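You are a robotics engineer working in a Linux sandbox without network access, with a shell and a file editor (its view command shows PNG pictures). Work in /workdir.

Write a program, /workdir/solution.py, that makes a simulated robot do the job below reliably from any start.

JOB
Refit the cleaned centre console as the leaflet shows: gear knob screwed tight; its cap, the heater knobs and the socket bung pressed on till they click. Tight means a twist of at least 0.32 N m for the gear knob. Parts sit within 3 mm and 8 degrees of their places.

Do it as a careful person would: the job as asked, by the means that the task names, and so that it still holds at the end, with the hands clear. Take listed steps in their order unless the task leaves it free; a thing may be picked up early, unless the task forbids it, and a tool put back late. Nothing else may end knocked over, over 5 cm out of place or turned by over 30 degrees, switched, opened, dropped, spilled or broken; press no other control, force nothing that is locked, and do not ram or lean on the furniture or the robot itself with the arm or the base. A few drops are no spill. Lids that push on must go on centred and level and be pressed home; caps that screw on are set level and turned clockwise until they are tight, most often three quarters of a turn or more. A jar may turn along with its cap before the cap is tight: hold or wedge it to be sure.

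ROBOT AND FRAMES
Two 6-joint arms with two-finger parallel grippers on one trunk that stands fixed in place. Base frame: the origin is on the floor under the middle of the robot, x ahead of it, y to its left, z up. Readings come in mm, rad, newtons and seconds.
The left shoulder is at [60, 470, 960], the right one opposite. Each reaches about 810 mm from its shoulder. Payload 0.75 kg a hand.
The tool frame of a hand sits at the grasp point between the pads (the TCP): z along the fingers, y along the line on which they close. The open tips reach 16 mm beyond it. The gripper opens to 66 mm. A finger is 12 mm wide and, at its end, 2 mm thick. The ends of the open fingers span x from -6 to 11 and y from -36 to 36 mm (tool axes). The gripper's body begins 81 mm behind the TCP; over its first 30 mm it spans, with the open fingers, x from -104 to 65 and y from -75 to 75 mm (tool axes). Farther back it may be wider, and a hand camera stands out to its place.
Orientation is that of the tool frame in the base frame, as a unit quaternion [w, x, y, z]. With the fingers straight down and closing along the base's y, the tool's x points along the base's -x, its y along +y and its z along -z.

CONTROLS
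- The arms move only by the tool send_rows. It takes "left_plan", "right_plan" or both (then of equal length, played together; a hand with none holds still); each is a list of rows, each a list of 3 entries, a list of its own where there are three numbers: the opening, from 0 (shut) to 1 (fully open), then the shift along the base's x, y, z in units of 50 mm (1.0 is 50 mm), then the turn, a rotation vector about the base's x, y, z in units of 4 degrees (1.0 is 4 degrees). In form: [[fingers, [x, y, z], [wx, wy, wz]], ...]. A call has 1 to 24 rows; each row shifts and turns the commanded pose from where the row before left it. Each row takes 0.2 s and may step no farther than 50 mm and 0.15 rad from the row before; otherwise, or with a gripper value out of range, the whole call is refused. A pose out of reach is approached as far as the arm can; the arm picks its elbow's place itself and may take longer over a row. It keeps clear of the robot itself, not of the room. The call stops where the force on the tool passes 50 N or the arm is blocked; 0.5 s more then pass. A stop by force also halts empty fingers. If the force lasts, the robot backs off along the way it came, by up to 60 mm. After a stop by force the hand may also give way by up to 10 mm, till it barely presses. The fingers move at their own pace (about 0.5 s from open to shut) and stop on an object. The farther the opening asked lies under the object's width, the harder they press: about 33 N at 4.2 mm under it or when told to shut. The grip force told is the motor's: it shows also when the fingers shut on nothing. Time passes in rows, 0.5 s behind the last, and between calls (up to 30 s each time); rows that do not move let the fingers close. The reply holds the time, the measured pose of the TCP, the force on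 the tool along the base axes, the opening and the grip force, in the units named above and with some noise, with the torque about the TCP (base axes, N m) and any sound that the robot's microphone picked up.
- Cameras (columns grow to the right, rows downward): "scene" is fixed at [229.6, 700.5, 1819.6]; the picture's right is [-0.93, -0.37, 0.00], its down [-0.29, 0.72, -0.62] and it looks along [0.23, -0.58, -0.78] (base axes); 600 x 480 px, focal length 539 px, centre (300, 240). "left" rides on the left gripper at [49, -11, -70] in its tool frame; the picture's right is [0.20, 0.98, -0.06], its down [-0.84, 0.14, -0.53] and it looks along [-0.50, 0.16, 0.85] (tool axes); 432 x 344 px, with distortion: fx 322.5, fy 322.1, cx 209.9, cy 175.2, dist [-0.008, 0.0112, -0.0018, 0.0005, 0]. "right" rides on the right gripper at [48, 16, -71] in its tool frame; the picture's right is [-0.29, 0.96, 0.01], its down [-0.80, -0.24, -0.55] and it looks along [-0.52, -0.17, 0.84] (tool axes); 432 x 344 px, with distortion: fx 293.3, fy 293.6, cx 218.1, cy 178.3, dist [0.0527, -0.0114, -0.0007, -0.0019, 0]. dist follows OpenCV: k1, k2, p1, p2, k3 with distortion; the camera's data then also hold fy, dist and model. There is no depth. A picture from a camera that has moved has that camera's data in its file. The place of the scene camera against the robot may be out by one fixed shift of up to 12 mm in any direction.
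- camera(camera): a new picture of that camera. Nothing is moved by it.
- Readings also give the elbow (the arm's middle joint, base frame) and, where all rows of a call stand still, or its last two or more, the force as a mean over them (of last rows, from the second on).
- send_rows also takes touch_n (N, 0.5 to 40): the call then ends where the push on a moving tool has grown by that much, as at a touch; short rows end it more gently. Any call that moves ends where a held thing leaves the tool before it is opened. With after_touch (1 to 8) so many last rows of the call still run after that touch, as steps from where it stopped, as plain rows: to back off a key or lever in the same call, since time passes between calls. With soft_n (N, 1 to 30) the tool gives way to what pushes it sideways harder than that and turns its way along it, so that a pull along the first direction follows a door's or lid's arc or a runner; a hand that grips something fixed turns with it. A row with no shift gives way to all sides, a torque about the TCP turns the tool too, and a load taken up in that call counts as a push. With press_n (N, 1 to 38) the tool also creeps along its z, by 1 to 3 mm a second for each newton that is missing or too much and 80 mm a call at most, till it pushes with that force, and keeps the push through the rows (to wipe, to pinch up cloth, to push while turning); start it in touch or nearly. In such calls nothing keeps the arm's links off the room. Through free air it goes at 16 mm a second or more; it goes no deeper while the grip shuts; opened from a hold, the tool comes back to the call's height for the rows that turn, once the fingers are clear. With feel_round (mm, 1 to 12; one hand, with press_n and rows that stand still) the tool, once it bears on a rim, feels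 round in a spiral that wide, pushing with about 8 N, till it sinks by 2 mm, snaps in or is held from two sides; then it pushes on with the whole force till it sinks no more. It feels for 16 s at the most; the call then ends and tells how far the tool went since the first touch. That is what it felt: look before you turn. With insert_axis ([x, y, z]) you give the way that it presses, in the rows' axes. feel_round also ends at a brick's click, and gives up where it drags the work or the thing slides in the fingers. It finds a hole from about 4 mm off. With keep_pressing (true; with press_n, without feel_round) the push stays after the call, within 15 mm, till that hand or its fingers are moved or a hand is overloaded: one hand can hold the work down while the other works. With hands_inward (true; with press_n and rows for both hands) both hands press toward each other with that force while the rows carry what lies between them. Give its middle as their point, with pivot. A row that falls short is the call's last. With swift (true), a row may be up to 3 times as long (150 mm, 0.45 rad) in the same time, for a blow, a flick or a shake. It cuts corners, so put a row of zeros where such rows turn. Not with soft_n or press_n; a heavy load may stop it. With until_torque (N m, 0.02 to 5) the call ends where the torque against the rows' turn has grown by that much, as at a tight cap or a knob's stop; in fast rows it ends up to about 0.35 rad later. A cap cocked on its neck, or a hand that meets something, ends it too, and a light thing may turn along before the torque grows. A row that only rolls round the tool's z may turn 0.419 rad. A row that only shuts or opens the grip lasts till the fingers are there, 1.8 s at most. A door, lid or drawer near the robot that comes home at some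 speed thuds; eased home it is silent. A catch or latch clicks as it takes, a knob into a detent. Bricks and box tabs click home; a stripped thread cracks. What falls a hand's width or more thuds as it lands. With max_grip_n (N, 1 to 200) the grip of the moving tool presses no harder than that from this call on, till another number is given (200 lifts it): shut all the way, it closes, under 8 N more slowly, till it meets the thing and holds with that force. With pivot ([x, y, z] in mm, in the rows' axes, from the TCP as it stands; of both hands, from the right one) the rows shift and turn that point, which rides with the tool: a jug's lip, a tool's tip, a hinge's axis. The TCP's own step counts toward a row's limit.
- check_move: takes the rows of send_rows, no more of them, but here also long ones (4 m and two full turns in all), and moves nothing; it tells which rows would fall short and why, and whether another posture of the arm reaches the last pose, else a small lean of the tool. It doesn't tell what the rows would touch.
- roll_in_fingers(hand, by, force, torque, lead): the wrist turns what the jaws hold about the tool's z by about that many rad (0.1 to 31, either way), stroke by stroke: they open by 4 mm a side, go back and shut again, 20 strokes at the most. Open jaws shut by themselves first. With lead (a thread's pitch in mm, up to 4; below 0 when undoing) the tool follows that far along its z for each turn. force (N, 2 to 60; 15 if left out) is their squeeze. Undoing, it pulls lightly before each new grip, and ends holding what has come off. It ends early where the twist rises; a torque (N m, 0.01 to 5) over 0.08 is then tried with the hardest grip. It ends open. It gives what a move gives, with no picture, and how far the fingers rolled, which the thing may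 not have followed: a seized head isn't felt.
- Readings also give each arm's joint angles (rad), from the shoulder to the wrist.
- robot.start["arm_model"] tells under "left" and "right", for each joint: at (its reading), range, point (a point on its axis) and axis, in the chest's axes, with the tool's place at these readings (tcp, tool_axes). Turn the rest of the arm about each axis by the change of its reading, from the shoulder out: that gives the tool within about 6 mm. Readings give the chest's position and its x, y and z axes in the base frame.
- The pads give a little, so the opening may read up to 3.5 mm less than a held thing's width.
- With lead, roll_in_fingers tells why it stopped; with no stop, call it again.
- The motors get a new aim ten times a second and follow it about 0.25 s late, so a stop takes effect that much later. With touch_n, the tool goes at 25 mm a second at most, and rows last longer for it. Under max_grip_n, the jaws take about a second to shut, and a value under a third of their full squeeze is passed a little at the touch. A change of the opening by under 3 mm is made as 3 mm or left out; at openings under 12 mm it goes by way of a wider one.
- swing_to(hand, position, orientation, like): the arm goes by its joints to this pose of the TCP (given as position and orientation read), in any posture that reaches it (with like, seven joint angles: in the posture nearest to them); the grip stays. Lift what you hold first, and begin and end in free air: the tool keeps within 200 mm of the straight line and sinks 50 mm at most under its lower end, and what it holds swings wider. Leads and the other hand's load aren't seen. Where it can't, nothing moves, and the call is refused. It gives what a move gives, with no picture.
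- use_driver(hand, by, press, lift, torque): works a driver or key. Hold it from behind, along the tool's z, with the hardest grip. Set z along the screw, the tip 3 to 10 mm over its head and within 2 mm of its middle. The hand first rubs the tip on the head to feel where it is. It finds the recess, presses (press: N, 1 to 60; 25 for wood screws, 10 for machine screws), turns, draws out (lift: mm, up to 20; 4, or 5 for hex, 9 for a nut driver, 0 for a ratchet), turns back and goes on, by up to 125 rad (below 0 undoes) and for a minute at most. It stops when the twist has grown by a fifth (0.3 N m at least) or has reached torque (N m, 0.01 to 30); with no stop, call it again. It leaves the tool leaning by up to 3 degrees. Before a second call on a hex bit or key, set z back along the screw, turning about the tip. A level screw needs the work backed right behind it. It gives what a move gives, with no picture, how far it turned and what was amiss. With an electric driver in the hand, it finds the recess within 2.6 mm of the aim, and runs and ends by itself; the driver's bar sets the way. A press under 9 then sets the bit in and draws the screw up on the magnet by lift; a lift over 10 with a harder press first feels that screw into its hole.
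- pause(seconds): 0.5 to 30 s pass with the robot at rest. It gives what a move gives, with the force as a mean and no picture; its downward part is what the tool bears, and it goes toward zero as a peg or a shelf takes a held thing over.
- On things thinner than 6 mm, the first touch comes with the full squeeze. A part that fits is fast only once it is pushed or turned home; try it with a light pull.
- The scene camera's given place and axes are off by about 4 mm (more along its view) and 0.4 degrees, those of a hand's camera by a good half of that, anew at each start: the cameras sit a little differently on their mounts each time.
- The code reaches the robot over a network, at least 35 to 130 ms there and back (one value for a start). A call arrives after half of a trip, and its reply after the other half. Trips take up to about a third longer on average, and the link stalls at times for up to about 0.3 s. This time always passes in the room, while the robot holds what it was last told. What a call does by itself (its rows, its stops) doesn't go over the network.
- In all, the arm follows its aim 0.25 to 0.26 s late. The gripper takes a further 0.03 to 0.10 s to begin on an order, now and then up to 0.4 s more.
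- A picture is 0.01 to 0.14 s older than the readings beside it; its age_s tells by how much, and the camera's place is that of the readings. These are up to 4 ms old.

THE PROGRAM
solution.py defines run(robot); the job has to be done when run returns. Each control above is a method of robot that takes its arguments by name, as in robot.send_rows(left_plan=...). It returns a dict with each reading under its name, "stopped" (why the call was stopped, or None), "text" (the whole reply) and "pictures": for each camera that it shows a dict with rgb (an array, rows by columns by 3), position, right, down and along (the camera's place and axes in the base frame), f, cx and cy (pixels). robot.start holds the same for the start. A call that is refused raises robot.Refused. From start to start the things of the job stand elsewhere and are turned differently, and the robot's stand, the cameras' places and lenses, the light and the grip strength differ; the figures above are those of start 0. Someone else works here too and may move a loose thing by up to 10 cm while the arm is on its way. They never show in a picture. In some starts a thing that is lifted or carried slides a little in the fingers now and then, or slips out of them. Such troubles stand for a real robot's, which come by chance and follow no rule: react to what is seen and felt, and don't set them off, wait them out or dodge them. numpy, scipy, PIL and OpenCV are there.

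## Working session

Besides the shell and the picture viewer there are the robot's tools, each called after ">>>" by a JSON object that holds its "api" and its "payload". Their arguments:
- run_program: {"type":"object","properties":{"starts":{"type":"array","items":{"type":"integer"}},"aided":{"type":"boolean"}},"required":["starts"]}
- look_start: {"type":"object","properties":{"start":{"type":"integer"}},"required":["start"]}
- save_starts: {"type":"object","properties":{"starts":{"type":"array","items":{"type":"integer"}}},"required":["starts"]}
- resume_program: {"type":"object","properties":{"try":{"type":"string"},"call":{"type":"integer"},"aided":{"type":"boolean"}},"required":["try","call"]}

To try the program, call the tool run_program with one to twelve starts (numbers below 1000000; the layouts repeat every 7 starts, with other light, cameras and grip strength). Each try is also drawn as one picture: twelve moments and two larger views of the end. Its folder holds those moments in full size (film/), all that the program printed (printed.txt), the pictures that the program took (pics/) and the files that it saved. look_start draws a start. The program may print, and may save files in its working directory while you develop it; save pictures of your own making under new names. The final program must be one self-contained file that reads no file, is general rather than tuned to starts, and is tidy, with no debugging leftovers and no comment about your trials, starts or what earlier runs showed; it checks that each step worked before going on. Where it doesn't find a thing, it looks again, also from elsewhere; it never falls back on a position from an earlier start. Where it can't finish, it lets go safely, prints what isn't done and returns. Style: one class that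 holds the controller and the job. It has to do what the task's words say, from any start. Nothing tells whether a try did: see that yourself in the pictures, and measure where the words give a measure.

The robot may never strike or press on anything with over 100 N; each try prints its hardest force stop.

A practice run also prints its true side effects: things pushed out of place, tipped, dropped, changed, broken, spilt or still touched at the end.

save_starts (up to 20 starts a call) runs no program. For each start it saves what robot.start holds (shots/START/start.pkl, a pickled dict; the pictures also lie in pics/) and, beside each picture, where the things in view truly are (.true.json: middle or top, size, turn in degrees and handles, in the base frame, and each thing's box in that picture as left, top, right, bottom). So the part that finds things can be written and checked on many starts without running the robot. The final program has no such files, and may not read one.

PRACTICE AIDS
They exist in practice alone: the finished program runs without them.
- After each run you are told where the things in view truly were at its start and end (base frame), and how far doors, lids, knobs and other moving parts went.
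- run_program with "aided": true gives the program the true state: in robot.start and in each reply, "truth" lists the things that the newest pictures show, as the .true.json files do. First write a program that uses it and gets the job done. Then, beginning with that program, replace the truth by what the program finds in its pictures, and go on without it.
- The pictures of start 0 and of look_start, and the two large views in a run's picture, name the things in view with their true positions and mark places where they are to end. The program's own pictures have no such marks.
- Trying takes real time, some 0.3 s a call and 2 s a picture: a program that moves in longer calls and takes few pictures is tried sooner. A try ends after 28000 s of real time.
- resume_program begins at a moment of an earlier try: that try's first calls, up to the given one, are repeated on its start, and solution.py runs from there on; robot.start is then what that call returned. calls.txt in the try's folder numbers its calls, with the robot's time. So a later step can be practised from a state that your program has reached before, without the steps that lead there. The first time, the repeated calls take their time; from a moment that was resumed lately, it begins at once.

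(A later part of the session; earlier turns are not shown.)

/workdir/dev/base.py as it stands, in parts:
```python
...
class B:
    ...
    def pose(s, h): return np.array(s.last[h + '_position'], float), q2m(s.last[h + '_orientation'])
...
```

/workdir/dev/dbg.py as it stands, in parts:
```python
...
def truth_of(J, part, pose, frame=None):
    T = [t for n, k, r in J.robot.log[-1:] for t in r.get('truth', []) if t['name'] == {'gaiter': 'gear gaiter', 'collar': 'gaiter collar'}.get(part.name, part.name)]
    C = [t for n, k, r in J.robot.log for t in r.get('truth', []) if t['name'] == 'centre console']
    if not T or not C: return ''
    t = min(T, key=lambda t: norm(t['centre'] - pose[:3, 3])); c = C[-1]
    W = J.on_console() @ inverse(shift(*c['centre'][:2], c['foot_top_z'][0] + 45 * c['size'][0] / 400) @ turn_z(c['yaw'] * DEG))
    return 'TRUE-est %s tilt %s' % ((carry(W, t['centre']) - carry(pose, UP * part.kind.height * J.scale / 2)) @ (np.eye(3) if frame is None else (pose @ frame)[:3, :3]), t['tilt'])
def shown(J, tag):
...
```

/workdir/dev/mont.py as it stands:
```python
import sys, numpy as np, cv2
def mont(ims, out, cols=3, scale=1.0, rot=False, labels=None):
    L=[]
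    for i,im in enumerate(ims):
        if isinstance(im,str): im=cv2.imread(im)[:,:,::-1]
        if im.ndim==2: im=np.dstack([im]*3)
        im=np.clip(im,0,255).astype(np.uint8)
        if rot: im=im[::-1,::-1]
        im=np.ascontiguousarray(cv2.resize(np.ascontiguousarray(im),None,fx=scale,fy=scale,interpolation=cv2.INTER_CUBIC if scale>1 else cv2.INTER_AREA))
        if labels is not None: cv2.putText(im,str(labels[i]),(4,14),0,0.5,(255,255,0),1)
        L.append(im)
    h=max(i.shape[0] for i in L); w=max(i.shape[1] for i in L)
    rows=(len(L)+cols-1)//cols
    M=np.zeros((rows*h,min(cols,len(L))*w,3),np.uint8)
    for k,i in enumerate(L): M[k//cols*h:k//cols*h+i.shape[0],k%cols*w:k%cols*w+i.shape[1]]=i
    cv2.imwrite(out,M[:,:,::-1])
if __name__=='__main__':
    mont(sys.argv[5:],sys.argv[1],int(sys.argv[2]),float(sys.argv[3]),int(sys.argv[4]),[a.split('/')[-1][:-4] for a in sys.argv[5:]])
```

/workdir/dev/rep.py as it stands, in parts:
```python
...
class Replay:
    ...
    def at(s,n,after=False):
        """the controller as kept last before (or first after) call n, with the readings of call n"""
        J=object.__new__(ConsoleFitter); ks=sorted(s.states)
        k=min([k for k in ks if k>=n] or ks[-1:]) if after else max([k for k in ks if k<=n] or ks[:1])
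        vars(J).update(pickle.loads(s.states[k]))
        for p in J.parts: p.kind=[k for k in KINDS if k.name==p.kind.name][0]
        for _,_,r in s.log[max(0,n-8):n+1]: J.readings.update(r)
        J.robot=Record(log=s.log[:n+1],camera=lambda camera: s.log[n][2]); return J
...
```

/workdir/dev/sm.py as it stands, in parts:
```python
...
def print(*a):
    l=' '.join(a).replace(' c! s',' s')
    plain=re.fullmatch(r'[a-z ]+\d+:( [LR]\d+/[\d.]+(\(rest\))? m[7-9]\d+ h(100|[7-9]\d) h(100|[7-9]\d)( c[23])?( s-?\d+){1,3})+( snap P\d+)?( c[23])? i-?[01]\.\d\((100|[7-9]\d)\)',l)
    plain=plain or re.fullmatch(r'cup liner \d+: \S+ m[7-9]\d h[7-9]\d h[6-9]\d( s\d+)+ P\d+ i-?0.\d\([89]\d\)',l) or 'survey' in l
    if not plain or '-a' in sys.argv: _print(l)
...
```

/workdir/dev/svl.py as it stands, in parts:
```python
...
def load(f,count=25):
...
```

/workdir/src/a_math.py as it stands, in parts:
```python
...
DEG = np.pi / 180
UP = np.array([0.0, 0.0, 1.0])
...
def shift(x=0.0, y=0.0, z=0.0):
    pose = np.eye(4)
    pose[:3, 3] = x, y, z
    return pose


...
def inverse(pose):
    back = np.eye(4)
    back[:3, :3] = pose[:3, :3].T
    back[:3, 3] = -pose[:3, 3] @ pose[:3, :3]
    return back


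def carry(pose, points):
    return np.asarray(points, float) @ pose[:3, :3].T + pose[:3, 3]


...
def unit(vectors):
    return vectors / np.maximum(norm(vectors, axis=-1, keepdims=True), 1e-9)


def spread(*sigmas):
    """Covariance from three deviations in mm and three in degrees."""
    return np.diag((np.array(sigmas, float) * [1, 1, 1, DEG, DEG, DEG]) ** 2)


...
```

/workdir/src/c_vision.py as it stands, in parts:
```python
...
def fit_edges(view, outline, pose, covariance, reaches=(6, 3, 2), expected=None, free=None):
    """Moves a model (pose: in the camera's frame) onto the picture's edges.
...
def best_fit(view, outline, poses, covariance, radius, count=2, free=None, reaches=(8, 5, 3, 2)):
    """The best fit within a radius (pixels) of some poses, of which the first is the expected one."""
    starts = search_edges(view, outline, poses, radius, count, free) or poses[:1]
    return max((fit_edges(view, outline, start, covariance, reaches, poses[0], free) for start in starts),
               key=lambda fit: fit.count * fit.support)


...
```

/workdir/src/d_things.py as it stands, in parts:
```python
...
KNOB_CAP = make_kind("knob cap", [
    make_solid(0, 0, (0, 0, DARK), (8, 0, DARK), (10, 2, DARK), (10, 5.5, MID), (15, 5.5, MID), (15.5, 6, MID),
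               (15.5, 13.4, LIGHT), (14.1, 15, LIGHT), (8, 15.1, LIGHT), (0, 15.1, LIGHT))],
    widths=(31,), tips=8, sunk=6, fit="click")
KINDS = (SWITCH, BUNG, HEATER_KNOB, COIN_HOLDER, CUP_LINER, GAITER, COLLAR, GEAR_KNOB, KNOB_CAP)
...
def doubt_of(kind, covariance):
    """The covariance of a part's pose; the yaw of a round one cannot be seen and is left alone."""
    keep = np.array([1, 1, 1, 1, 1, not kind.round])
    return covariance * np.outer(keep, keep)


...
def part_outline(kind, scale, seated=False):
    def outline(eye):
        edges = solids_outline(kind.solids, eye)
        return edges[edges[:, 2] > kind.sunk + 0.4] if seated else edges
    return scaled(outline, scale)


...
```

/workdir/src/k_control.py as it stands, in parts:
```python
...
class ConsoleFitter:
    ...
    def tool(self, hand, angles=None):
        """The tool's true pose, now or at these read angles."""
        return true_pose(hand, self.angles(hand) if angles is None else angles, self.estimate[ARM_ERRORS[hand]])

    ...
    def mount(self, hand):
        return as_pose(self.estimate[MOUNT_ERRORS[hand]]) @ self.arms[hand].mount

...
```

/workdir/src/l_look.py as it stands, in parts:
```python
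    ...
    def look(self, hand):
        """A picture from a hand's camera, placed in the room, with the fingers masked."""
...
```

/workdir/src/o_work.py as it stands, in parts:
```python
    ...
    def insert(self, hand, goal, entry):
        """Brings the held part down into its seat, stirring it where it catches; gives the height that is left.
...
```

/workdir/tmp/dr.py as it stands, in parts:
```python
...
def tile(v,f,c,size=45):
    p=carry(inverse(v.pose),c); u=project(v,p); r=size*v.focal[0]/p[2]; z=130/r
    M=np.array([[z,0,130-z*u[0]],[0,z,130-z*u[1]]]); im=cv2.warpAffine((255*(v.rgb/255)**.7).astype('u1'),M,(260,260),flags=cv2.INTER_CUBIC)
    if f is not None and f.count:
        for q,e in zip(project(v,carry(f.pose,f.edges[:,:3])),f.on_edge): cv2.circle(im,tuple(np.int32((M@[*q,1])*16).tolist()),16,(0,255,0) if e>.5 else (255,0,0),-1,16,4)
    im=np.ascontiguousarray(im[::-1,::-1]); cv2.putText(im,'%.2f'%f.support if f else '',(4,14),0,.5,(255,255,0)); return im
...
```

```bash
cd /workdir && cat tmp/dr.py; cat > tmp/cap1.py <<'E'
import sys; sys.path[:0]=['dev','tmp']
from rep import *
import re,os
np.set_printoptions(precision=1,suppress=True,linewidth=200)
out=[]
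for f in sorted(os.listdir('runs')):
    if f[:3] not in ('029','031','034'): continue
    try: R=Replay(f)
    except Exception as e: print(f,e); continue
    T='\n'.join(R.trace)
    if 'PART knob cap' not in T: continue
    L=T.split('PART knob cap')[1].split('\n')
    rec=[]
    for l in L:
        w=l.split()
        if w and w[0] in('measure','hold') and w[2]=='True':
            n=int(w[1]); J=R.at(n)
            for p in J.parts: p.upset=False
            hand=R.log[n][1]['camera'] if R.log[n][0]=='camera' else None
            cap=J.parts[-1]; before=cap.pose.copy(); v=J.look(hand); v.slopes={}
            arm=J.arms[hand]
            rec.append(dict(f=f,n=n,what=w[0],view=v,scale=J.scale,exp=inverse(v.pose)@cap.pose,mount=J.mount(hand),grip=arm.grip if arm.part else None,hold=arm.hold,line=l))
        if w and w[0]=='sink': break
    out+=rec; print(f,len(rec)); del R
pickle.dump(out,open('tmp/caps.pkl','wb'))
E
python tmp/cap1.py 2>&1 | tail -40 | tr '\n' ';'
```

```text
import sys; sys.path[:0]=['/workdir/dev']
from rep import *
def cases(sel=None):
    for s,idx,t,vs,state in pickle.load(open('/workdir/tmp/drops.pkl','rb')):
        J=object.__new__(ConsoleFitter); vars(J).update(state)
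        for p in J.parts: p.kind=[k for k in KINDS if k.name==p.kind.name][0]
        part=J.parts[idx]
        if sel and (s,part.kind.name) not in sel: continue
        J.parts=[p for p in J.parts if p is part or not p.lost]
        for v in vs: v.soft=cv2.GaussianBlur(v.rgb.astype('f4'),(0,0),.7)
        J.robot=Record(log=[('',{},{})]); yield s,J,part,t,vs
def tile(v,f,c,size=45):
    p=carry(inverse(v.pose),c); u=project(v,p); r=size*v.focal[0]/p[2]; z=130/r
    M=np.array([[z,0,130-z*u[0]],[0,z,130-z*u[1]]]); im=cv2.warpAffine((255*(v.rgb/255)**.7).astype('u1'),M,(260,260),flags=cv2.INTER_CUBIC)
    if f is not None and f.count:
        for q,e in zip(project(v,carry(f.pose,f.edges[:,:3])),f.on_edge): cv2.circle(im,tuple(np.int32((M@[*q,1])*16).tolist()),16,(0,255,0) if e>.5 else (255,0,0),-1,16,4)
    im=np.ascontiguousarray(im[::-1,::-1]); cv2.putText(im,'%.2f'%f.support if f else '',(4,14),0,.5,(255,255,0)); return im
if __name__=='__main__':
    ims=[]
    for s,J,part,t,vs in cases([(54,'gear knob'),(57,'gear knob'),(52,'gear knob'),(52,'heater knob'),(52,'knob cap'),(52,'socket bung')]):
        k=part.kind; o=part_outline(k,J.scale)
        for v in sorted(vs[1:],key=lambda v:norm(v.pose[:3,3]-t['centre']))[:1]+vs[:1]:
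            fs=[best_fit(v,o,[inverse(v.pose)@shift(*t['centre'])@turn_z(a*DEG)@turn_y(t['tilt']*DEG)@shift(z=-k.height*J.scale/2)],doubt_of(k,spread(3,3,3,5,5,0)),10,1) for a in range(0,360 if t['tilt']<175 else 1,15)]
            ims.append(tile(v,max(fs,key=lambda f:f.support),t['centre'],k.half[0]*2+5))
    mont(ims,'a.png',4)
029_start26 3;029_start27 3;029_start29 3;029_start31 3;029_start32 3;029_start34 3;029_start35 3;029_start36 3;029_start37 3;029_start38 3;029_start39 0;031_start39 3;031_start40 3;031_start41 3;031_start42 3;031_start43 3;031_start45 3;031_start46 3;031_start47 3;031_start48 3;031_start49 3;031_start50 3;034_start58 3;034_start59 3;034_start60 3;034_start61 4;034_start63 3;034_start64 3;034_start65 3;034_start66 3;034_start67 3;034_start68 3;034_start69 3;
```

```bash
cd /workdir && cat > tmp/cap2.py <<'E'
import sys; sys.path[:0]=['dev','tmp']
from rep import *
from dr import tile
np.set_printoptions(precision=1,suppress=True,linewidth=200)
D=pickle.load(open('tmp/caps.pkl','rb'))
ims=[]; last=None
for d in D:
    v=d['view']; o=part_outline(KNOB_CAP,d['scale']); e=d['exp']
    if d['f']!=last: print(); print(d['f'],end=' '); last=d['f']
    c=carry(e,[0,0,10]); ray=unit(c)
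    fs=[best_fit(v,o,[shift(*ray*k)@e],doubt_of(KNOB_CAP,spread(4,4,4,.7,.7,0)),30 if d['what']=='measure' else 8,2) for k in (-6,-3,0,3,6)]
    if d['what']=='measure': g=best_fit(v,o,[e],doubt_of(KNOB_CAP,spread(8,8,1,.4,.4,0)),40,3)
    else: g=fit_edges(v,o,e,doubt_of(KNOB_CAP,spread(.5,.5,.6,.6,.6,0)))
    f=max(fs,key=lambda f:f.support)
    dep=lambda f:(carry(f.pose,[0,0,10])-c)@ray
    print('|',d['what'][0],'%.2f/%.2f d%+.1f'%(g.support,f.support,dep(f)-dep(g)),end=' ')
    if d['f'] in('034_start61','031_start40','034_start66','034_start58') and d['n']!=1101: ims+=[tile(v,g,carry(v.pose,c),24),tile(v,f,carry(v.pose,c),24)]
    if d['what']=='hold' and (d is D[-1] or D[[id(x) for x in D].index(id(d))+1]['f']!=d['f']):
        t=np.array(d['line'].split('TRUE-est')[1].split(']')[0].strip(' [').split(),float); print(' TRUE depth %+.1f'%(t@v.pose[:3,:3]@ray),end='')
mont(ims,'a.png',6)
E
python tmp/cap2.py; ls -la tmp/a.png a.png 2>/dev/null
```

```text
029_start26 | m 0.76/0.96 d+4.3 | h 0.52/0.86 d+5.3 | h 0.75/0.75 d+0.1  TRUE depth +1.2
029_start27 | m 0.97/0.97 d-0.1 | h 0.17/0.94 d+0.8 | h 0.83/0.83 d-0.1  TRUE depth +0.3
029_start29 | m 0.95/0.96 d+0.7 | h 0.60/0.73 d+2.1 | h 0.70/0.71 d+0.2  TRUE depth -0.0
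029_start31 | m 0.97/0.97 d-0.4 | h 0.89/0.91 d-0.5 | h 0.82/0.83 d-0.6  TRUE depth -0.4
029_start32 | m 0.62/0.87 d-7.3 | h 0.52/0.81 d-7.0 | h 0.67/0.72 d-1.3  TRUE depth -2.4
029_start34 | m 0.86/0.87 d+0.7 | h 0.73/0.75 d+0.7 | h 0.75/0.78 d+0.8  TRUE depth -0.1
029_start35 | m 0.95/0.95 d+0.4 | h 0.73/0.79 d+0.9 | h 0.74/0.76 d-0.5  TRUE depth -1.3
029_start36 | m 0.94/0.98 d+0.9 | h 0.81/0.82 d-0.3 | h 0.75/0.74 d+0.1  TRUE depth +0.2
029_start37 | m 0.90/0.90 d-0.5 | h 0.79/0.80 d-0.2 | h 0.71/0.71 d-0.1  TRUE depth -1.8
029_start38 | m 0.94/0.95 d+0.5 | h 0.86/0.87 d+0.7 | h 0.83/0.84 d+0.4  TRUE depth -0.1
031_start39 | m 0.71/0.87 d-5.4 | h 0.57/0.80 d-4.7 | h 0.71/0.72 d-0.1  TRUE depth -0.4
031_start40 | m 0.83/0.91 d+3.6 | h 0.43/0.65 d+5.1 | h 0.56/0.56 d-0.2  TRUE depth +4.3
031_start41 | m 0.88/0.88 d-0.2 | h 0.09/0.73 d+2.1 | h 0.68/0.68 d+0.3  TRUE depth -1.1
031_start42 | m 0.97/0.97 d-0.3 | h 0.90/0.91 d-0.2 | h 0.82/0.82 d-0.5  TRUE depth -0.8
031_start43 | m 0.94/0.94 d-0.2 | h 0.66/0.86 d+1.6 | h 0.73/0.73 d+0.3  TRUE depth +0.7
031_start45 | m 0.95/0.96 d-0.4 | h 0.26/0.85 d-0.5 | h 0.80/0.82 d-0.2  TRUE depth -1.5
031_start46 | m 0.62/0.87 d-5.4 | h 0.42/0.78 d-5.1 | h 0.75/0.76 d-0.0  TRUE depth -0.6
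031_start47 | m 0.92/0.96 d+1.8 | h 0.27/0.85 d+3.0 | h 0.79/0.79 d-0.0  TRUE depth +1.4
031_start48 | m 0.95/0.95 d+1.2 | h 0.90/0.91 d+1.1 | h 0.83/0.87 d+0.9  TRUE depth +0.3
031_start49 | m 0.95/0.96 d-1.0 | h 0.74/0.78 d+1.0 | h 0.74/0.75 d+0.6  TRUE depth +0.6
031_start50 | m 0.93/0.95 d+1.4 | h 0.64/0.69 d+1.3 | h 0.75/0.77 d+1.0  TRUE depth +1.0
034_start58 | m 0.86/0.87 d-0.6 | h 0.73/0.75 d+0.5 | h 0.66/0.66 d+0.5  TRUE depth -0.2
034_start59 | m 0.89/0.91 d-1.5 | h 0.19/0.79 d-0.7 | h 0.80/0.80 d-0.4  TRUE depth +0.1
034_start60 | m 0.74/0.86 d-4.7 | h 0.47/0.81 d-4.0 | h 0.74/0.76 d-0.1  TRUE depth -0.9
034_start61 | m 0.79/0.98 d+4.5 | m 0.80/0.88 d+2.7 | h 0.70/0.78 d+2.9 | h 0.62/0.72 d+3.1  TRUE depth +3.5
034_start63 | m 0.95/0.95 d-0.1 | h 0.84/0.84 d+0.2 | h 0.34/0.81 d+0.3  TRUE depth +0.6
034_start64 | m 0.98/0.98 d-0.3 | h 0.82/0.82 d+0.1 | h 0.84/0.88 d+1.0  TRUE depth +2.3
034_start65 | m 0.89/0.89 d-0.9 | h 0.83/0.83 d-0.1 | h 0.35/0.66 d+3.4  TRUE depth +0.3
034_start66 | m 0.90/0.91 d+0.3 | h 0.72/0.73 d+0.7 | h 0.34/0.77 d+0.7  TRUE depth -0.4
034_start67 | m 0.81/0.87 d-2.7 | h 0.71/0.78 d-1.6 | h 0.66/0.70 d-1.2  TRUE depth -2.3
034_start68 | m 0.88/0.98 d+3.0 | h 0.54/0.91 d+3.4 | h 0.82/0.82 d-0.5  TRUE depth +0.7
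034_start69 | m 0.97/0.98 d-1.0 | h 0.25/0.95 d-0.2 | h 0.87/0.88 d+0.4  TRUE depth -0.6-rw-r--r-- 1 agent agent 1978353 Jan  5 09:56 a.png
-rw-r--r-- 1 agent agent  988424 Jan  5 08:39 tmp/a.png
```

```bash
cd /workdir && cat > tmp/ms1.py <<'E'
import sys; sys.path[:0]=['dev','tmp']
from rep import *
import re,os
np.set_printoptions(precision=1,suppress=True,linewidth=200)
out=[]
for f in sorted(os.listdir('runs')):
    if f[:3] not in ('031','034'): continue
    R=Replay(f); m=None
    for l in R.trace:
        w=l.split()
        if w and w[0]=='screw': m=None
        if w and w[0]=='measure' and w[2]=='True': m=int(w[1])
        elif w and w[0]=='hold' and w[2]=='True' and m:
            n=int(w[1]); hand=R.log[n][1]['camera']; J2=R.at(n); arm=J2.arms[hand]; idx=[i for i,p in enumerate(J2.parts) if p is arm.part][0]
            v2=J2.look(hand); J=R.at(m); v=J.look(hand)
            J3=R.at(n); J3.readings.update(R.log[n-2][2]); closed=J3.tool(hand)
            for x in (v,v2): x.slopes={}; x.soft=None
            out.append(dict(f=f,n=m,kind=arm.part.kind.name,v=v,v2=v2,scale=J.scale,prior=J.parts[idx].pose,closed=closed,mount=J2.mount(hand),hold=arm.hold,grip=arm.grip,hand=hand)); m=None
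    del R
pickle.dump(out,open('tmp/meas.pkl','wb')); print(len(out))
E
python tmp/ms1.py
cat > tmp/ms2.py <<'E'
import sys; sys.path[:0]=['dev','tmp']
from rep import *
np.set_printoptions(precision=2,suppress=True,linewidth=200)
D=pickle.load(open('tmp/meas.pkl','rb')); res={}
for d in D:
    k=[k for k in KINDS if k.name==d['kind']][0]; o=part_outline(k,d['scale']); v,v2=d['v'],d['v2']
    for x in (v,v2): x.soft=cv2.GaussianBlur(x.rgb.astype('f4'),(0,0),.7)
    e=inverse(d['mount'])@d['hold']; mid=UP*k.height/2
    ray=unit(carry(e,mid))
    ref=max([best_fit(v2,o,[shift(*ray*j)@e],doubt_of(k,spread(3,3,3,.7,.7,2)),12,1) for j in (-4,0,4)],key=lambda f:f.support)
    P=carry(d['closed']@d['mount']@ref.pose,mid)
    e=inverse(v.pose)@d['prior']
    a=best_fit(v,o,[e],doubt_of(k,spread(8,8,1,.4,.4,6)),40,3)
    b=best_fit(v,o,[e],doubt_of(k,spread(8,8,3,.5,.5,6)),40,3)
    ray=unit(carry(b.pose,mid))
    c=max([b]+[fit_edges(v,o,shift(*ray*j)@b.pose,doubt_of(k,spread(8,8,3,.5,.5,6)),(3,2,2),e) for j in (-4,4)],key=lambda f:f.support)
    ray=v.pose[:3,:3]@ray
    r=[(carry(v.pose@f.pose,mid)-P)@ray for f in (a,b,c)]+[f.support for f in (a,b,c,ref)]
    res.setdefault(k.name,[]).append(r)
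    if max(np.abs(r[:3]))>4: print(d['f'],d['n'],k.name,np.array(r))
    for x in (v,v2): x.soft=None; x.slopes={}
for k,r in res.items():
    r=np.array(r); print(k,len(r),'mean',r.mean(0),'sd',r[:,:3].std(0),'max',np.abs(r[:,:3]).max(0))
E
python tmp/ms2.py
```

```text
457
031_start39 1150 knob cap [4.99 0.18 0.18 0.71 0.86 0.86 0.79]
031_start40 1085 knob cap [-5.14 -2.   -1.98  0.83  0.91  0.91  0.64]
031_start46 407 socket bung [4.15 3.51 3.52 0.87 0.87 0.87 0.67]
031_start46 1187 knob cap [ 5.43 -0.59 -0.6   0.62  0.86  0.86  0.77]
034_start60 362 socket bung [4.52 4.26 4.26 0.78 0.78 0.78 0.57]
034_start69 642 cup liner [-4.85 -0.08 -0.08  0.6   0.82  0.82  0.86]
switch 212 mean [ 0.11 -0.15 -0.15  0.91  0.91  0.91  0.97] sd [0.78 0.65 0.65] max [2.77 1.81 1.81]
socket bung 30 mean [0.52 0.56 0.57 0.88 0.88 0.88 0.83] sd [1.4 1.1 1.1] max [4.52 4.26 4.26]
heater knob 49 mean [0.33 0.07 0.06 0.91 0.92 0.92 0.9 ] sd [1.   0.61 0.61] max [2.68 1.81 1.81]
cup liner 48 mean [0.11 0.15 0.15 0.9  0.91 0.91 0.88] sd [0.91 0.38 0.38] max [4.85 1.27 1.28]
coin holder 23 mean [-0.06 -0.34 -0.34  0.92  0.95  0.95  0.94] sd [1.27 0.62 0.62] max [3.27 1.46 1.47]
gaiter 23 mean [-0.39 -0.45 -0.45  0.89  0.89  0.89  0.89] sd [0.72 0.71 0.7 ] max [2.71 3.14 3.1 ]
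collar 26 mean [1.03 0.16 0.14 0.92 0.93 0.93 0.87] sd [1.53 0.83 0.82] max [3.82 2.03 2.03]
gear knob 24 mean [-0.03 -0.13 -0.13  0.87  0.87  0.87  0.8 ] sd [0.65 0.56 0.56] max [1.84 1.87 1.86]
knob cap 22 mean [-0.14 -0.64 -0.64  0.88  0.92  0.92  0.81] sd [2.46 0.47 0.46] max [5.43 2.   1.98]
```

```bash
cd /workdir && cat > tmp/a62.py <<'E'
import sys; sys.path.insert(0,'dev')
from rep import *
np.set_printoptions(precision=1,suppress=True,linewidth=200)
def st(R,a,b,h):
    J=R.at(a+1); hold=J.arms[h].hold
    for n in range(a,b+1):
        k,kw,r=R.log[n]; J.readings.update(r)
        if k=='camera':
            print(n,'cam',[(t['name'][:3],np.round(t['centre'],1).tolist(),t['tilt'],t['yaw']) for t in r.get('truth',[]) if t['name'] in('cup liner','centre console')]); continue
        p=kw.get(h+'_plan'); P=J.tool(h)@hold
        if p: print(n,len(p),'%.0f'%(66*p[-1][0]),np.sum([x[1] for x in p],0)*50,P[:3,3],P[:2,2]/DEG,np.round(r[h+'_force']),r[h+'_finger_gap'],r.get('heard',''))
if __name__=='__main__':
  st(Replay('034_start62'),559,604,'right')
  R=Replay('034_start69'); T='\n'.join(R.trace); print(T.split('PART cup liner')[1][:1500])
  st(R,569,592,'right')
E
python tmp/a62.py
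```

```text
559 cam [('cen', [533.0, -30.0, 785.0], 0, -69.0), ('cup', [600.0, -107.0, 810.0], 0, -131.0), ('cup', [479.0, -333.0, 753.0], 0, -49.0)]
560 1 52 [ 0.7 -1.9 -4.3] [ 599.3 -113.3  780. ] [0.3 0.4] [-4. -2.  1.] 33.1 
561 1 52 [ 0.4  1.2 -2.2] [ 600.8 -111.6  777.7] [0.1 0. ] [1. 3. 1.] 33.1 
562 1 52 [-0.5  0.2 -1.6] [ 601.3 -111.5  776.6] [-0.1 -0.2] [5. 6. 2.] 33.1 
563 1 52 [-0.8  0.1 -0.3] [ 601.1 -111.8  775.1] [-0.  -0.1] [-1.  0.  1.] 33.1 
564 1 52 [-0.7  0.3 -0.2] [ 599.2 -111.8  774.9] [ 0.5 -0.1] [-4. -4.  1.] 33.1 
565 1 52 [0.4 0.3 0.2] [ 599.2 -111.8  774.9] [ 0.5 -0.1] [-4. -2.  1.] 33.1 
566 1 52 [0.4 0.3 0.2] [ 598.1 -112.4  773.6] [ 0.7 -0. ] [-18. -11.   1.] 33.1 
567 1 52 [1.1 0.6 0.5] [ 600.2 -111.   774.9] [ 0.3 -0.3] [-4. -2.  2.] 33.1 
568 1 52 [ 0.   0.  -3.5] [ 602.1 -109.9  774.9] [-0.1 -0.6] [3. 3. 3.] 33.1 
569 1 52 [-1.  -0.7 -4. ] [ 601.3 -110.5  770.1] [-0.1 -0.6] [10.  8.  6.] 33.1 
570 1 52 [-0.6 -0.4 -3.8] [ 601.  -110.5  770.3] [-0.  -0.6] [-7. -4.  4.] 33.1 
571 1 52 [ 0.   0.  -3.5] [ 601.  -110.5  770.2] [-0.  -0.6] [-14. -10.   6.] 33.1 
572 9 52 [ 0.  0. -0.] [ 601.6 -110.4  769.8] [-0.2 -0.5] [2. 1. 9.] 33.4 
573 9 52 [ 0.  0. -0.] [ 601.6 -110.6  769.6] [-0.2 -0.2] [-15. -10.   6.] 33.4 
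574 2 52 [0. 0. 0.] [ 601.6 -110.6  769.6] [-0.2 -0.2] [-16. -11.   5.] 33.4 
575 2 52 [-2.6 -1.8 -7.9] [ 601.9 -110.4  769.3] [-0.3 -0.4] [ 8.  5. 12.] 33.4 
576 2 52 [-2.7 -1.8 -8.1] [ 601.3 -110.5  767.6] [-0.1 -0.4] [-4. -1. 12.] 33.4 
577 2 52 [-2.8 -1.9 -9.4] [ 601.5 -110.4  767.2] [-0.2 -0.6] [ 9.  7. 16.] 33.4 
578 2 52 [-2.9 -2.  -8. ] [ 599.8 -111.7  765.8] [ 0.1 -0.5] [-8. -5. 17.] 33.8 
579 2 52 [-2.9 -2.  -8.9] [ 599.3 -112.1  762.8] [ 0.2 -0.4] [ 4.  3. 19.] 33.8 
580 2 52 [-0.1 -0.1 -2.9] [ 599.2 -112.1  762.7] [ 0.2 -0.4] [-8. -6. 21.] 33.8 
581 2 52 [-3.  -2.1 -7.6] [ 599.4 -111.9  761. ] [ 0.2 -0.5] [ 5.  5. 24.] 33.8 
582 2 52 [-3.2 -2.2 -9.1] [ 599.2 -111.9  760.9] [ 0.3 -0.4] [-14. -10.  27.] 33.8 
583 2 52 [-3.2 -2.2 -7.4] [ 599.  -111.8  760.8] [ 0.3 -0.4] [ 3.  3. 29.] 33.8 
584 2 52 [-3.3 -2.3 -7.4] [ 599.4 -111.7  759.4] [ 0.3 -0.4] [ 6.  4. 31.] 33.8 
585 2 52 [-3.5 -2.4 -8.6] [ 598.9 -111.7  758.4] [ 0.4 -0.4] [-17. -13.  32.] 33.8 
586 2 52 [-3.5 -2.4 -8.1] [ 598.7 -111.8  756.7] [ 0.3 -0.6] [12.  8. 36.] 33.8 
587 2 52 [-3.7 -2.6 -8.6] [ 596.8 -113.   751.3] [ 0.6 -0.3] [16. 10. 37.] 33.8 
588 2 52 [-0.3 -0.2 -5. ] [ 596.8 -112.9  746.8] [ 0.6 -0.2] [-4. -3. 36.] 33.8 
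589 2 52 [-0.5 -0.3 -4.4] [ 597.2 -111.8  743.1] [ 0.5 -0.4] [-4. -1. 40.] 33.8 
590 9 52 [ 0. -0. -0.] [ 599.4 -112.9  740.4] [0.3 0.1] [ 5.  4. 42.] 39.1 
591 9 52 [ 0. -0.  0.] [ 598.7 -111.   742.1] [ 0.3 -0. ] [-3. -4. 36.] 39.9 
592 3 52 [24.  16.4 51.2] [615.9 -90.  776.7] [-3.7 -2.5] [-27. -17.  -7.] 41.4 
593 3 18 [0. 0. 0.] [627.  -91.  788.4] [-5.2 -3.6] [-2. -0.  0.] 18.6 
594 6 18 [ 11.6  24.  128.3] [662.  -65.3 875.4] [-13.1  -9. ] [-5. -4.  1.] 18.6 
595 20 66 [-15.5 -10.1  -4.5] [664.1 -63.5 878.1] [-13.7  -9.4] [1. 2. 1.] 66.1 
596 cam [('cen', [544.0, -19.0, 785.0], 0, -64.0), ('cup', [619.0, -92.0, 763.0], 3, -133.0), ('cup', [479.0, -333.0, 753.0], 0, -49.0)]
597 10 66 [-105.6   51.5   20.5] [664.6 -63.7 867.1] [-13.4  -9.2] [ 2.  1. -5.] 66.1 
598 cam [('cen', [544.0, -19.0, 785.0], 0, -64.0), ('cup', [619.0, -92.0, 763.0], 3, -133.0), ('cup', [479.0, -333.0, 753.0], 0, -49.0)]
599 7 66 [143.7 -21.7  58.2] [671.3 -62.9 865.2] [-14.4 -10.1] [ 2.  1. -5.] 66.1 
600 2 66 [  6.6   3.9 -24.5] [672.1 -62.5 864.3] [-14.5 -10.1] [ 1.  0. -5.] 66.1 
601 10 66 [-191.7    0.9   30. ] [462.2 -80.5 906.6] [8.3 8.9] [15. 16.  2.] 66.1 
602 cam [('cen', [544.0, -19.0, 785.0], 0, -64.0), ('cup', [619.0, -92.0, 763.0], 3, -133.0), ('cup', [479.0, -333.0, 753.0], 0, -49.0)]
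603 10 66 [185.8  -7.8 -27.4] [665.8 -69.9 883.3] [-15.2 -10.6] [-20. -12.  -1.] 66.1 
604 3 66 [  4.7  10.7 -15.8] [672.3 -62.3 868.2] [-14.8 -10.4] [-10.  -7.   0.] 66.1 
 552 clock 711.7
  route 552 right lean 24 cost 3.2 entry 33.6 [ 604.3 -107.6  737.9] 0.3s
    measure 556 True [-0.  -0.2  0.4 -0.1  0.1  0. ] 0.92 0.49 0.36 seen 1.00 TRUE-est [-0.8  1.   1. ] tilt 0
    creep 564 True 7 0.4 [0.1 0.5 0.2]
    hold 567 True [-0.3  0.1  0.7  0.4 -0.2  0. ] 0.85 0.88 0.59 seen 0.73 gap 30.0/32.5 TRUE-est [-0.6  1.1  0.2] tilt 1
    hold 570 True [-0.2  0.   0.1  0.2 -0.   0. ] 0.83 0.83 0.58 seen 0.74 gap 30.2/32.5 TRUE-est [0.1 0.2 0.1] tilt 1
    console 570 True [ 0.1  0.  -0.1] sup 0.91 n 74 
    creep 574 True 3 -0.7 [ 0.  -0.7  0. ]
    sink 577 3 left 30.8 [ 0.7 -0.2] [-7. -4.  6.]
    insert 581 left 32.6
    hold 583 True [-1.1  0.4 -2.5  1.3  1.   0. ] 0.39 0.86 0.52 seen 0.73 gap 34.7/32.5 TRUE-est [ 3.6  4.6 -0.3] tilt 3
    console 583 False [0. 0. 0.] sup 0.75 n 47 
    console 587 True [14.3 51.7 -0. ] sup 0.86 n 102 SLID
    creep 595 True 7 0.5 [0.2 0.6 0. ]
    sink 598 3 left 34.9 [1.4 1.4] [3. 2. 3.]
    insert 602 left 32.4
    hold 604 True [-0.4  0.1 -1.5  0.  -0.2  0. ] 0.85 0.86 0.60 seen 0.74 gap 37.2/32.5 TRUE-est [ 6.   2.9 -0.1] tilt 0
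    console 604 False [0. 0. 0.] sup 0.81 n 49 
    console 608 True [-1.   5.8  0. ] sup 0.96 n 172 SLID
    creep 613 True 4 0.3 [-0.6 -0.4  0. ]
    sink 615 2 left 35.4 [0.5 0.6] [ 8.  7. -1.]
    sink 618 2 left 31.6 [ 0.5 -1.1] [6. 7. 4.]
    insert 621 left 32.4
NOTE putback621
    creep 627 True 4 1.0 [-0.   0.7  0. ]
    sink 629 2 left 2.3 [0.  1.1] [-5. -3. 15.]
    insert
569 2 53 [  3.4  -4.3 -13.6] [ 601.7 -107.3  780.3] [0.3 0.3] [-10.  -6.   2.] 30.2 
570 cam [('cen', [536.0, -28.0, 785.0], 0, -68.0), ('cup', [603.0, -105.0, 803.0], 1, -130.0), ('cup', [479.0, -333.0, 753.0], 0, -49.0)]
571 1 53 [4.6 1.9 6.1] [ 605.7 -105.7  782.9] [-0.2 -0.2] [-8. -4.  2.] 30.2 
572 1 53 [-0.7 -1.1 -6. ] [ 604.9 -106.4  777.6] [ 0.2 -0. ] [-11.  -8.   1.] 30.2 
573 1 53 [-0.3 -0.7 -2.5] [ 605.7 -106.6  777.8] [-0.   0.1] [-9. -6.  2.] 30.2 
574 1 53 [-0.7 -0.5 -2.7] [ 604.5 -108.2  773.3] [0.4 0.4] [-14. -10.   1.] 30.2 
575 1 53 [-0.   0.3 -3.4] [ 603.8 -108.6  769.3] [0.5 0.6] [-15. -10.   2.] 30.2 
576 1 53 [ 0.   0.  -3.5] [ 604.3 -108.4  768.8] [0.4 0.6] [-12.  -9.   4.] 30.2 
577 1 53 [ 0.   0.  -3.5] [ 605.1 -107.7  768.7] [0.3 0.3] [-7. -4.  6.] 30.5 
578 9 53 [ 0. -0.  0.] [ 607.3 -105.6  769.3] [-0.5 -0.2] [-10.  -6.   4.] 31.6 
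579 9 53 [0. 0. 0.] [ 607.6 -105.5  770. ] [-0.5 -0.2] [5. 5. 8.] 33.0 
580 9 53 [ 0. -0.  0.] [ 608.2 -105.8  770.2] [-0.8  0.2] [-3.  0.  6.] 33.6 
581 9 53 [ 0. -0. -0.] [ 608.6 -107.1  770.5] [-0.8  0.3] [-2. -1.  7.] 34.4 
582 2 53 [-0.4 -0.1 34.1] [ 602.1 -112.6  771.2] [1.1 0.8] [ 18.  13. -10.] 34.7 
583 cam [('cen', [533.0, -31.0, 785.0], 0, -69.0), ('cup', [601.0, -110.0, 791.0], 3, -131.0), ('cup', [479.0, -333.0, 753.0], 0, -49.0)]
584 8 53 [-120.1   58.5   74.3] [480.6 -60.8 859.2] [10.5  9.2] [ 6.  6. -3.] 35.3 
585 cam [('cen', [494.0, -16.0, 785.0], 0, -77.0), ('cup', [483.0, -57.0, 879.0], 14, -122.0), ('cup', [479.0, -333.0, 753.0], 0, -49.0)]
586 8 53 [117.7 -64.3 -87.3] [ 603.8 -111.9  789.8] [0.6 1. ] [2. 3. 2.] 35.6 
587 2 53 [ -1.1   0.6 -15.9] [ 602.3 -110.9  775. ] [0.8 0.6] [2. 3. 3.] 35.6 
588 6 53 [-53.3  13.6  26.1] [ 553.7 -106.2  782.2] [-1.2  0.9] [14. 11. -4.] 36.4 
589 1 53 [ 0.  -0.  -3.4] [ 554.3 -106.6  781.4] [-1.4  0.9] [12.  9. -4.] 36.4 
590 1 53 [-0.5  0.5 -3. ] [ 554.4 -106.6  780.4] [-1.7  0.7] [11.  8. -2.] 36.4 
591 1 53 [-0.5  0.5 -2.5] [ 553.4 -106.2  778.6] [-1.8  0.7] [ 9.  8. -2.] 36.7 
592 1 53 [ 0.   0.  -1.5] [ 552.4 -104.9  778.6] [-1.5  0.4] [ 2.  2. -0.] 36.7 
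```

```bash
cd /workdir && python dev/sm.py -a $(cd runs; ls -d 029_* 031_* 034_*) | grep -E "^==|cup liner|coin" | cut -c1-150 | paste -sd' ' | sed 's/== /\n/g; s/cup liner//g; s/coin holder/COIN/g'
```

```text
029_start26  575: R4/1.7 m93 h92 h90 s29 P43 i0.3(96)  637: R0/1.3 m92 h92 h80 s35 h80 s32 P38 i0.0(92) COIN 707: R0/1.0 m67 R0/1.6 m52 h74~4 h73 s14 h62 s13 h52 s11 s2 P45 i1.2(68)/t13 
029_start27  660: R24/3.2 m95 h83 h83 s24 s0 c! i0.9(95)  708: R4/1.7 m93 h88 h74 s-0 i0.2(95) COIN 749: R12/1.4 m88 h87 h89 s-1 i-0.2(92) 
029_start29  479: R4/1.6 m91 h84 h78 s32 P42 i-0.4(93)  533: R0/1.3 m93 h91 h70 creep!557 s32 P38 i-0.1(95) COIN 586: R4/1.0 m86 h85 h90 s2 P39 i-0.8(90) 
029_start31  722: R0/1.3 m91 h71 h89 s38 h93 s31 P40 i0.1(95)  794: R0/1.3 m85 h87 h79 s31 P38 i0.4(94) COIN 848: R0/1.0 m83 h84 h83 s-1 i-0.4(90) 
029_start32  555: R8/2.0 m83 h80 h74 s27 s17 s12 s1 i0.7(87)  602: R0/1.3 m89 h93 h77 s-0 i-0.2(95) COIN 641: R4/1.0 m85 h78 h86~2 s2 P40 i-0.1(90) 
029_start34  607: R24/3.2 m84 h80 h81 s30 P37 c4 i1.4(86)  656: R4/1.8 m93 h87 h72 s31 P37 i0.2(94) COIN 708: R12/1.5 m83 h91 h83 s-1 i1.0(89) 
029_start35  610: R16/2.5 m93 h89 h90 s0 i0.5(90)  654: R0/1.2 m93 h84 h76 s-0 i0.2(91) COIN 689: R4/1.0 m80 h83 h85 s-1 i-0.2(91) 
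029_start36  453: R4/1.6 m95 h89 h80 s33 s29 P39 i0.2(96)  512: R0/1.3 m96 h95 h72 s23 s20 P39 i0.3(96) COIN 563: R4/1.0 m91 h87 h91 s0 i-0.2(94) 
029_start37  544: R20/2.9 m95 h89 h90 s0 i0.3(91)  583: R4/1.4 m97 h94 h82 s0 i0.0(94) COIN 628: R8/1.2 m82 h92 h81 s6 h44~4/t8 s2 P37 i-0.6(87) 
029_start38  750: R0/1.3 m95 h91 h78 s32 P41 i0.1(95)  806: R0/1.3 m88 h89 h74 s31 P42 i0.3(95) COIN 855: R0/1.0 m81 h87 h87 s1 i-0.1(87) 
029_start39  559: R8/1.9 m87 h89 h86 s26 s23 P35 i0.6(91)  613: R0/1.3 m94 h93 h83 s33 P40 i0.1(94) COIN 668: R4/1.0 m39!670 SEARCH670 R12/1.4 m86 h93~2 h91 s-1 i0.3(93) 
029_start40  546: R4/1.7 m89 h88 h83 s34 s32 s29 P36 i-0.5(94)  613: R0/1.3 m93 h94 h78 s25 s20 s15 s12 P40 i0.1(93) COIN 667: R0/1.0 m65 R0/1.6 m55 R0/1.0 m66 R0/1.6 m56 R0/1.0 m72 R0/1.5 m61 R0/1.0 m77 R0/1.4 m77 R0/1.0 m80 h90 h94 s-1 iinf(87)@728 
031_start39  535: R8/2.0 m87 h90 h86 s29 s27 s20 s10 s3 s1 i0.3(94)  590: R0/1.3 m92 h86 h82 s32 s24 s22 P39 i0.1(94) COIN 642: R4/1.0 m84 h93~2 h96 s2 P42 c5 i0.2(98) 
031_start40  569: R8/1.9 m87 h83 h81 s32 s28 P38 i0.1(84)  629: R0/1.3 m93 h94 h79 s32 s22 s0 i0.6(94) COIN 671: R0/1.0 m98 h96 h98 c! creep!697 s-0 i0.3(100) 
031_start41  584: R24/3.2 m88 h84 h79 s31 P38 i0.9(75)  642: R4/1.7 m92 h84 h67 s31 P39 i-0.1(93) COIN 699: R12/1.5 m90 h92 h86 s0 i0.9(93) 
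031_start42  604: R16/2.4 m93 h86 h81 s0 i0.4(91)  648: R0/1.3 m92 h91 h71 s1 i0.0(95) COIN 690: R4/1.0 m94 h89 h88 s0 i0.7(95) 
031_start43  460: R4/1.6 m94 h88 h75 s34 s33 P39 i-0.0(96)  515: R0/1.3 m89 h92 h66 s32 s28 P35 i0.1(93) COIN 565: R4/1.0 m95 h95 h91 s11 s0 i0.5(96) 
031_start44  480: R20/2.9 m94 h83 h80 s0 i0.3(91)  518: R0/1.4 m95 h94 h71 s35 P39 i-0.1(94) COIN 576: R8/1.2 m93 h86 h83 s-0 i0.7(92) 
031_start45  671: R0/1.3 m94 h92 h80 s31 P43 i0.3(92)  726: R0/1.3 m85 h91 h71 s30 s28 P42 i0.3(92) COIN 779: R0/1.0 m95 h92 h97 s10 s1 i0.9(99) 
031_start46  593: R8/2.0 m76 h86~3 h75 s32 s27 P36 i-0.0(91)  648: R0/1.3 m88 h85 h81 s31 s18 s14 s11 P40 i0.2(92) COIN 704: R4/1.0 m86 h94 h98 c! creep!728 s-0 i0.3(94) 
031_start47  613: R4/1.8 m94 h90 h87 s27 s26 P38 i-0.2(94)  674: R0/1.3 m92 h89 h75 s33 s31 s29 P39 i0.3(93) COIN 730: R0/1.0 m93 h94 h96 s-1 i0.3(98) 
031_start48  554: R20/3.1 m93 h91~3 h88 s30 P40 i-0.0(93)  606: R4/1.6 m97 h89 h72 s28 s24 P39 i0.0(96) COIN 659: R8/1.4 m97 h96 h83~2 s1 i0.9(96) 
031_start49  605: R16/2.4 m88 h78 h83 s0 i-0.1(84)  645: R0/1.3 m87 h82 h73 s36 s-0 i-0.1(91) COIN 687: R4/1.0 m84 h95 h84 s-0 i0.9(93) 
031_start50  452: R4/1.6 m94 h89 h77 s33 s1 i0.1(94)  496: R0/1.3 m93 h93 h69 s0 i0.1(94) COIN 533: R4/1.0 m93 h93 h93 s0 i0.5(94) 
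034_start58  501: R20/2.8 m91 h89 h87 s0 i0.5(86)  543: R4/1.5 m89 h90 h80 s30 P36 i-0.1(95) COIN 600: R8/1.2 m99 h92 h93 s-0 i0.4(98) 
034_start59  656: R0/1.3 m94 h91 h81 s31 s28 s25 P40 i0.3(92)  710: R0/1.3 m86 h92 h74 s31 s26 P36 i-0.0(92) COIN 760: R0/1.0 m91 h94 h94 s0 i0.1(97) 
034_start60  522: R8/2.0 m83 h85 h77 s33 s28 P37 i0.8(86)  576: R0/1.3 m92 h94 h77 s32 P39 i0.0(95) COIN 635: R4/1.0 m91 h96 h96 s1 i0.8(96) 
034_start61  570: R4/1.7 m96 h87 h78 s28 P33 i1.4(95)  638: R0/1.3 m94 h94 h72 s31 P41 i0.2(95) COIN 689: R0/1.0 m90 h96 h91 s-1 i0.2(96) 
034_start62  542: R20/3.1 m94 h91 h89 s30 P36 c! c! c25 iinf(00)@604 SEARCH604 
034_start63  594: R16/2.5 m92 h89 h83 s35 s0 i0.2(89)  635: R0/1.2 m92 h83 h69 s35 s0 i0.1(93) COIN 680: R4/1.0 m93 h95 h88 s-2 i0.4(94) 
034_start64  493: R4/1.6 m94 h91 h86 s38 s33 P41 i-0.2(94)  552: R0/1.3 m96 h95 h80 s32 s30 P40 i0.3(95) COIN 603: R0/1.0 m97 h95 h98 s0 i0.7(99) 
034_start65  523: R20/2.9 m96 h88 h86 s0 i0.2(95)  561: R4/1.4 m97 h93 h74 s0 i0.3(96) COIN 598: R8/1.2 m94 h92 h88 s1 i0.5(94) 
034_start66  650: R0/1.3 m91 h90 h77 s32 s25 s22 P39 i-0.2(93)  712: R0/1.3 m83 h91 h69 creep!734 s0 i0.2(91) COIN 751: R0/1.0 m93 h90 h93 s-0 i0.3(96) 
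034_start67  577: R8/2.0 m80 h81 h71 s29 P43 i-0.1(85)  630: R0/1.3 m81 h82 h74 s27 s24 P42 i0.1(89) COIN 685: R4/1.0 m92 h93 h94 s0 i0.6(94) 
034_start68  536: R4/1.7 m94 h92 h76 s24 P34 i0.1(95)  586: R0/1.3 m91 h89 h72 s32 P39 i0.5(92) COIN 638: R0/1.0 m88 h90 h88 s0 i0.4(99) 
034_start69  552: R24/3.2 m92 h88 h83 s31 h86~2 c! c54 s35 h86 c! c6 s35 s32 putback621 s2 R8/2.2 m59 h87~5 h74 creep!660 s31 P44 i0.8(92)  694: R0/1.3 m92 h85 h69 s30 s27 s25 P42 i0.2(90) COIN 746: R0/1.0 m89 h97 h97 s-0 i0.4(97)
```

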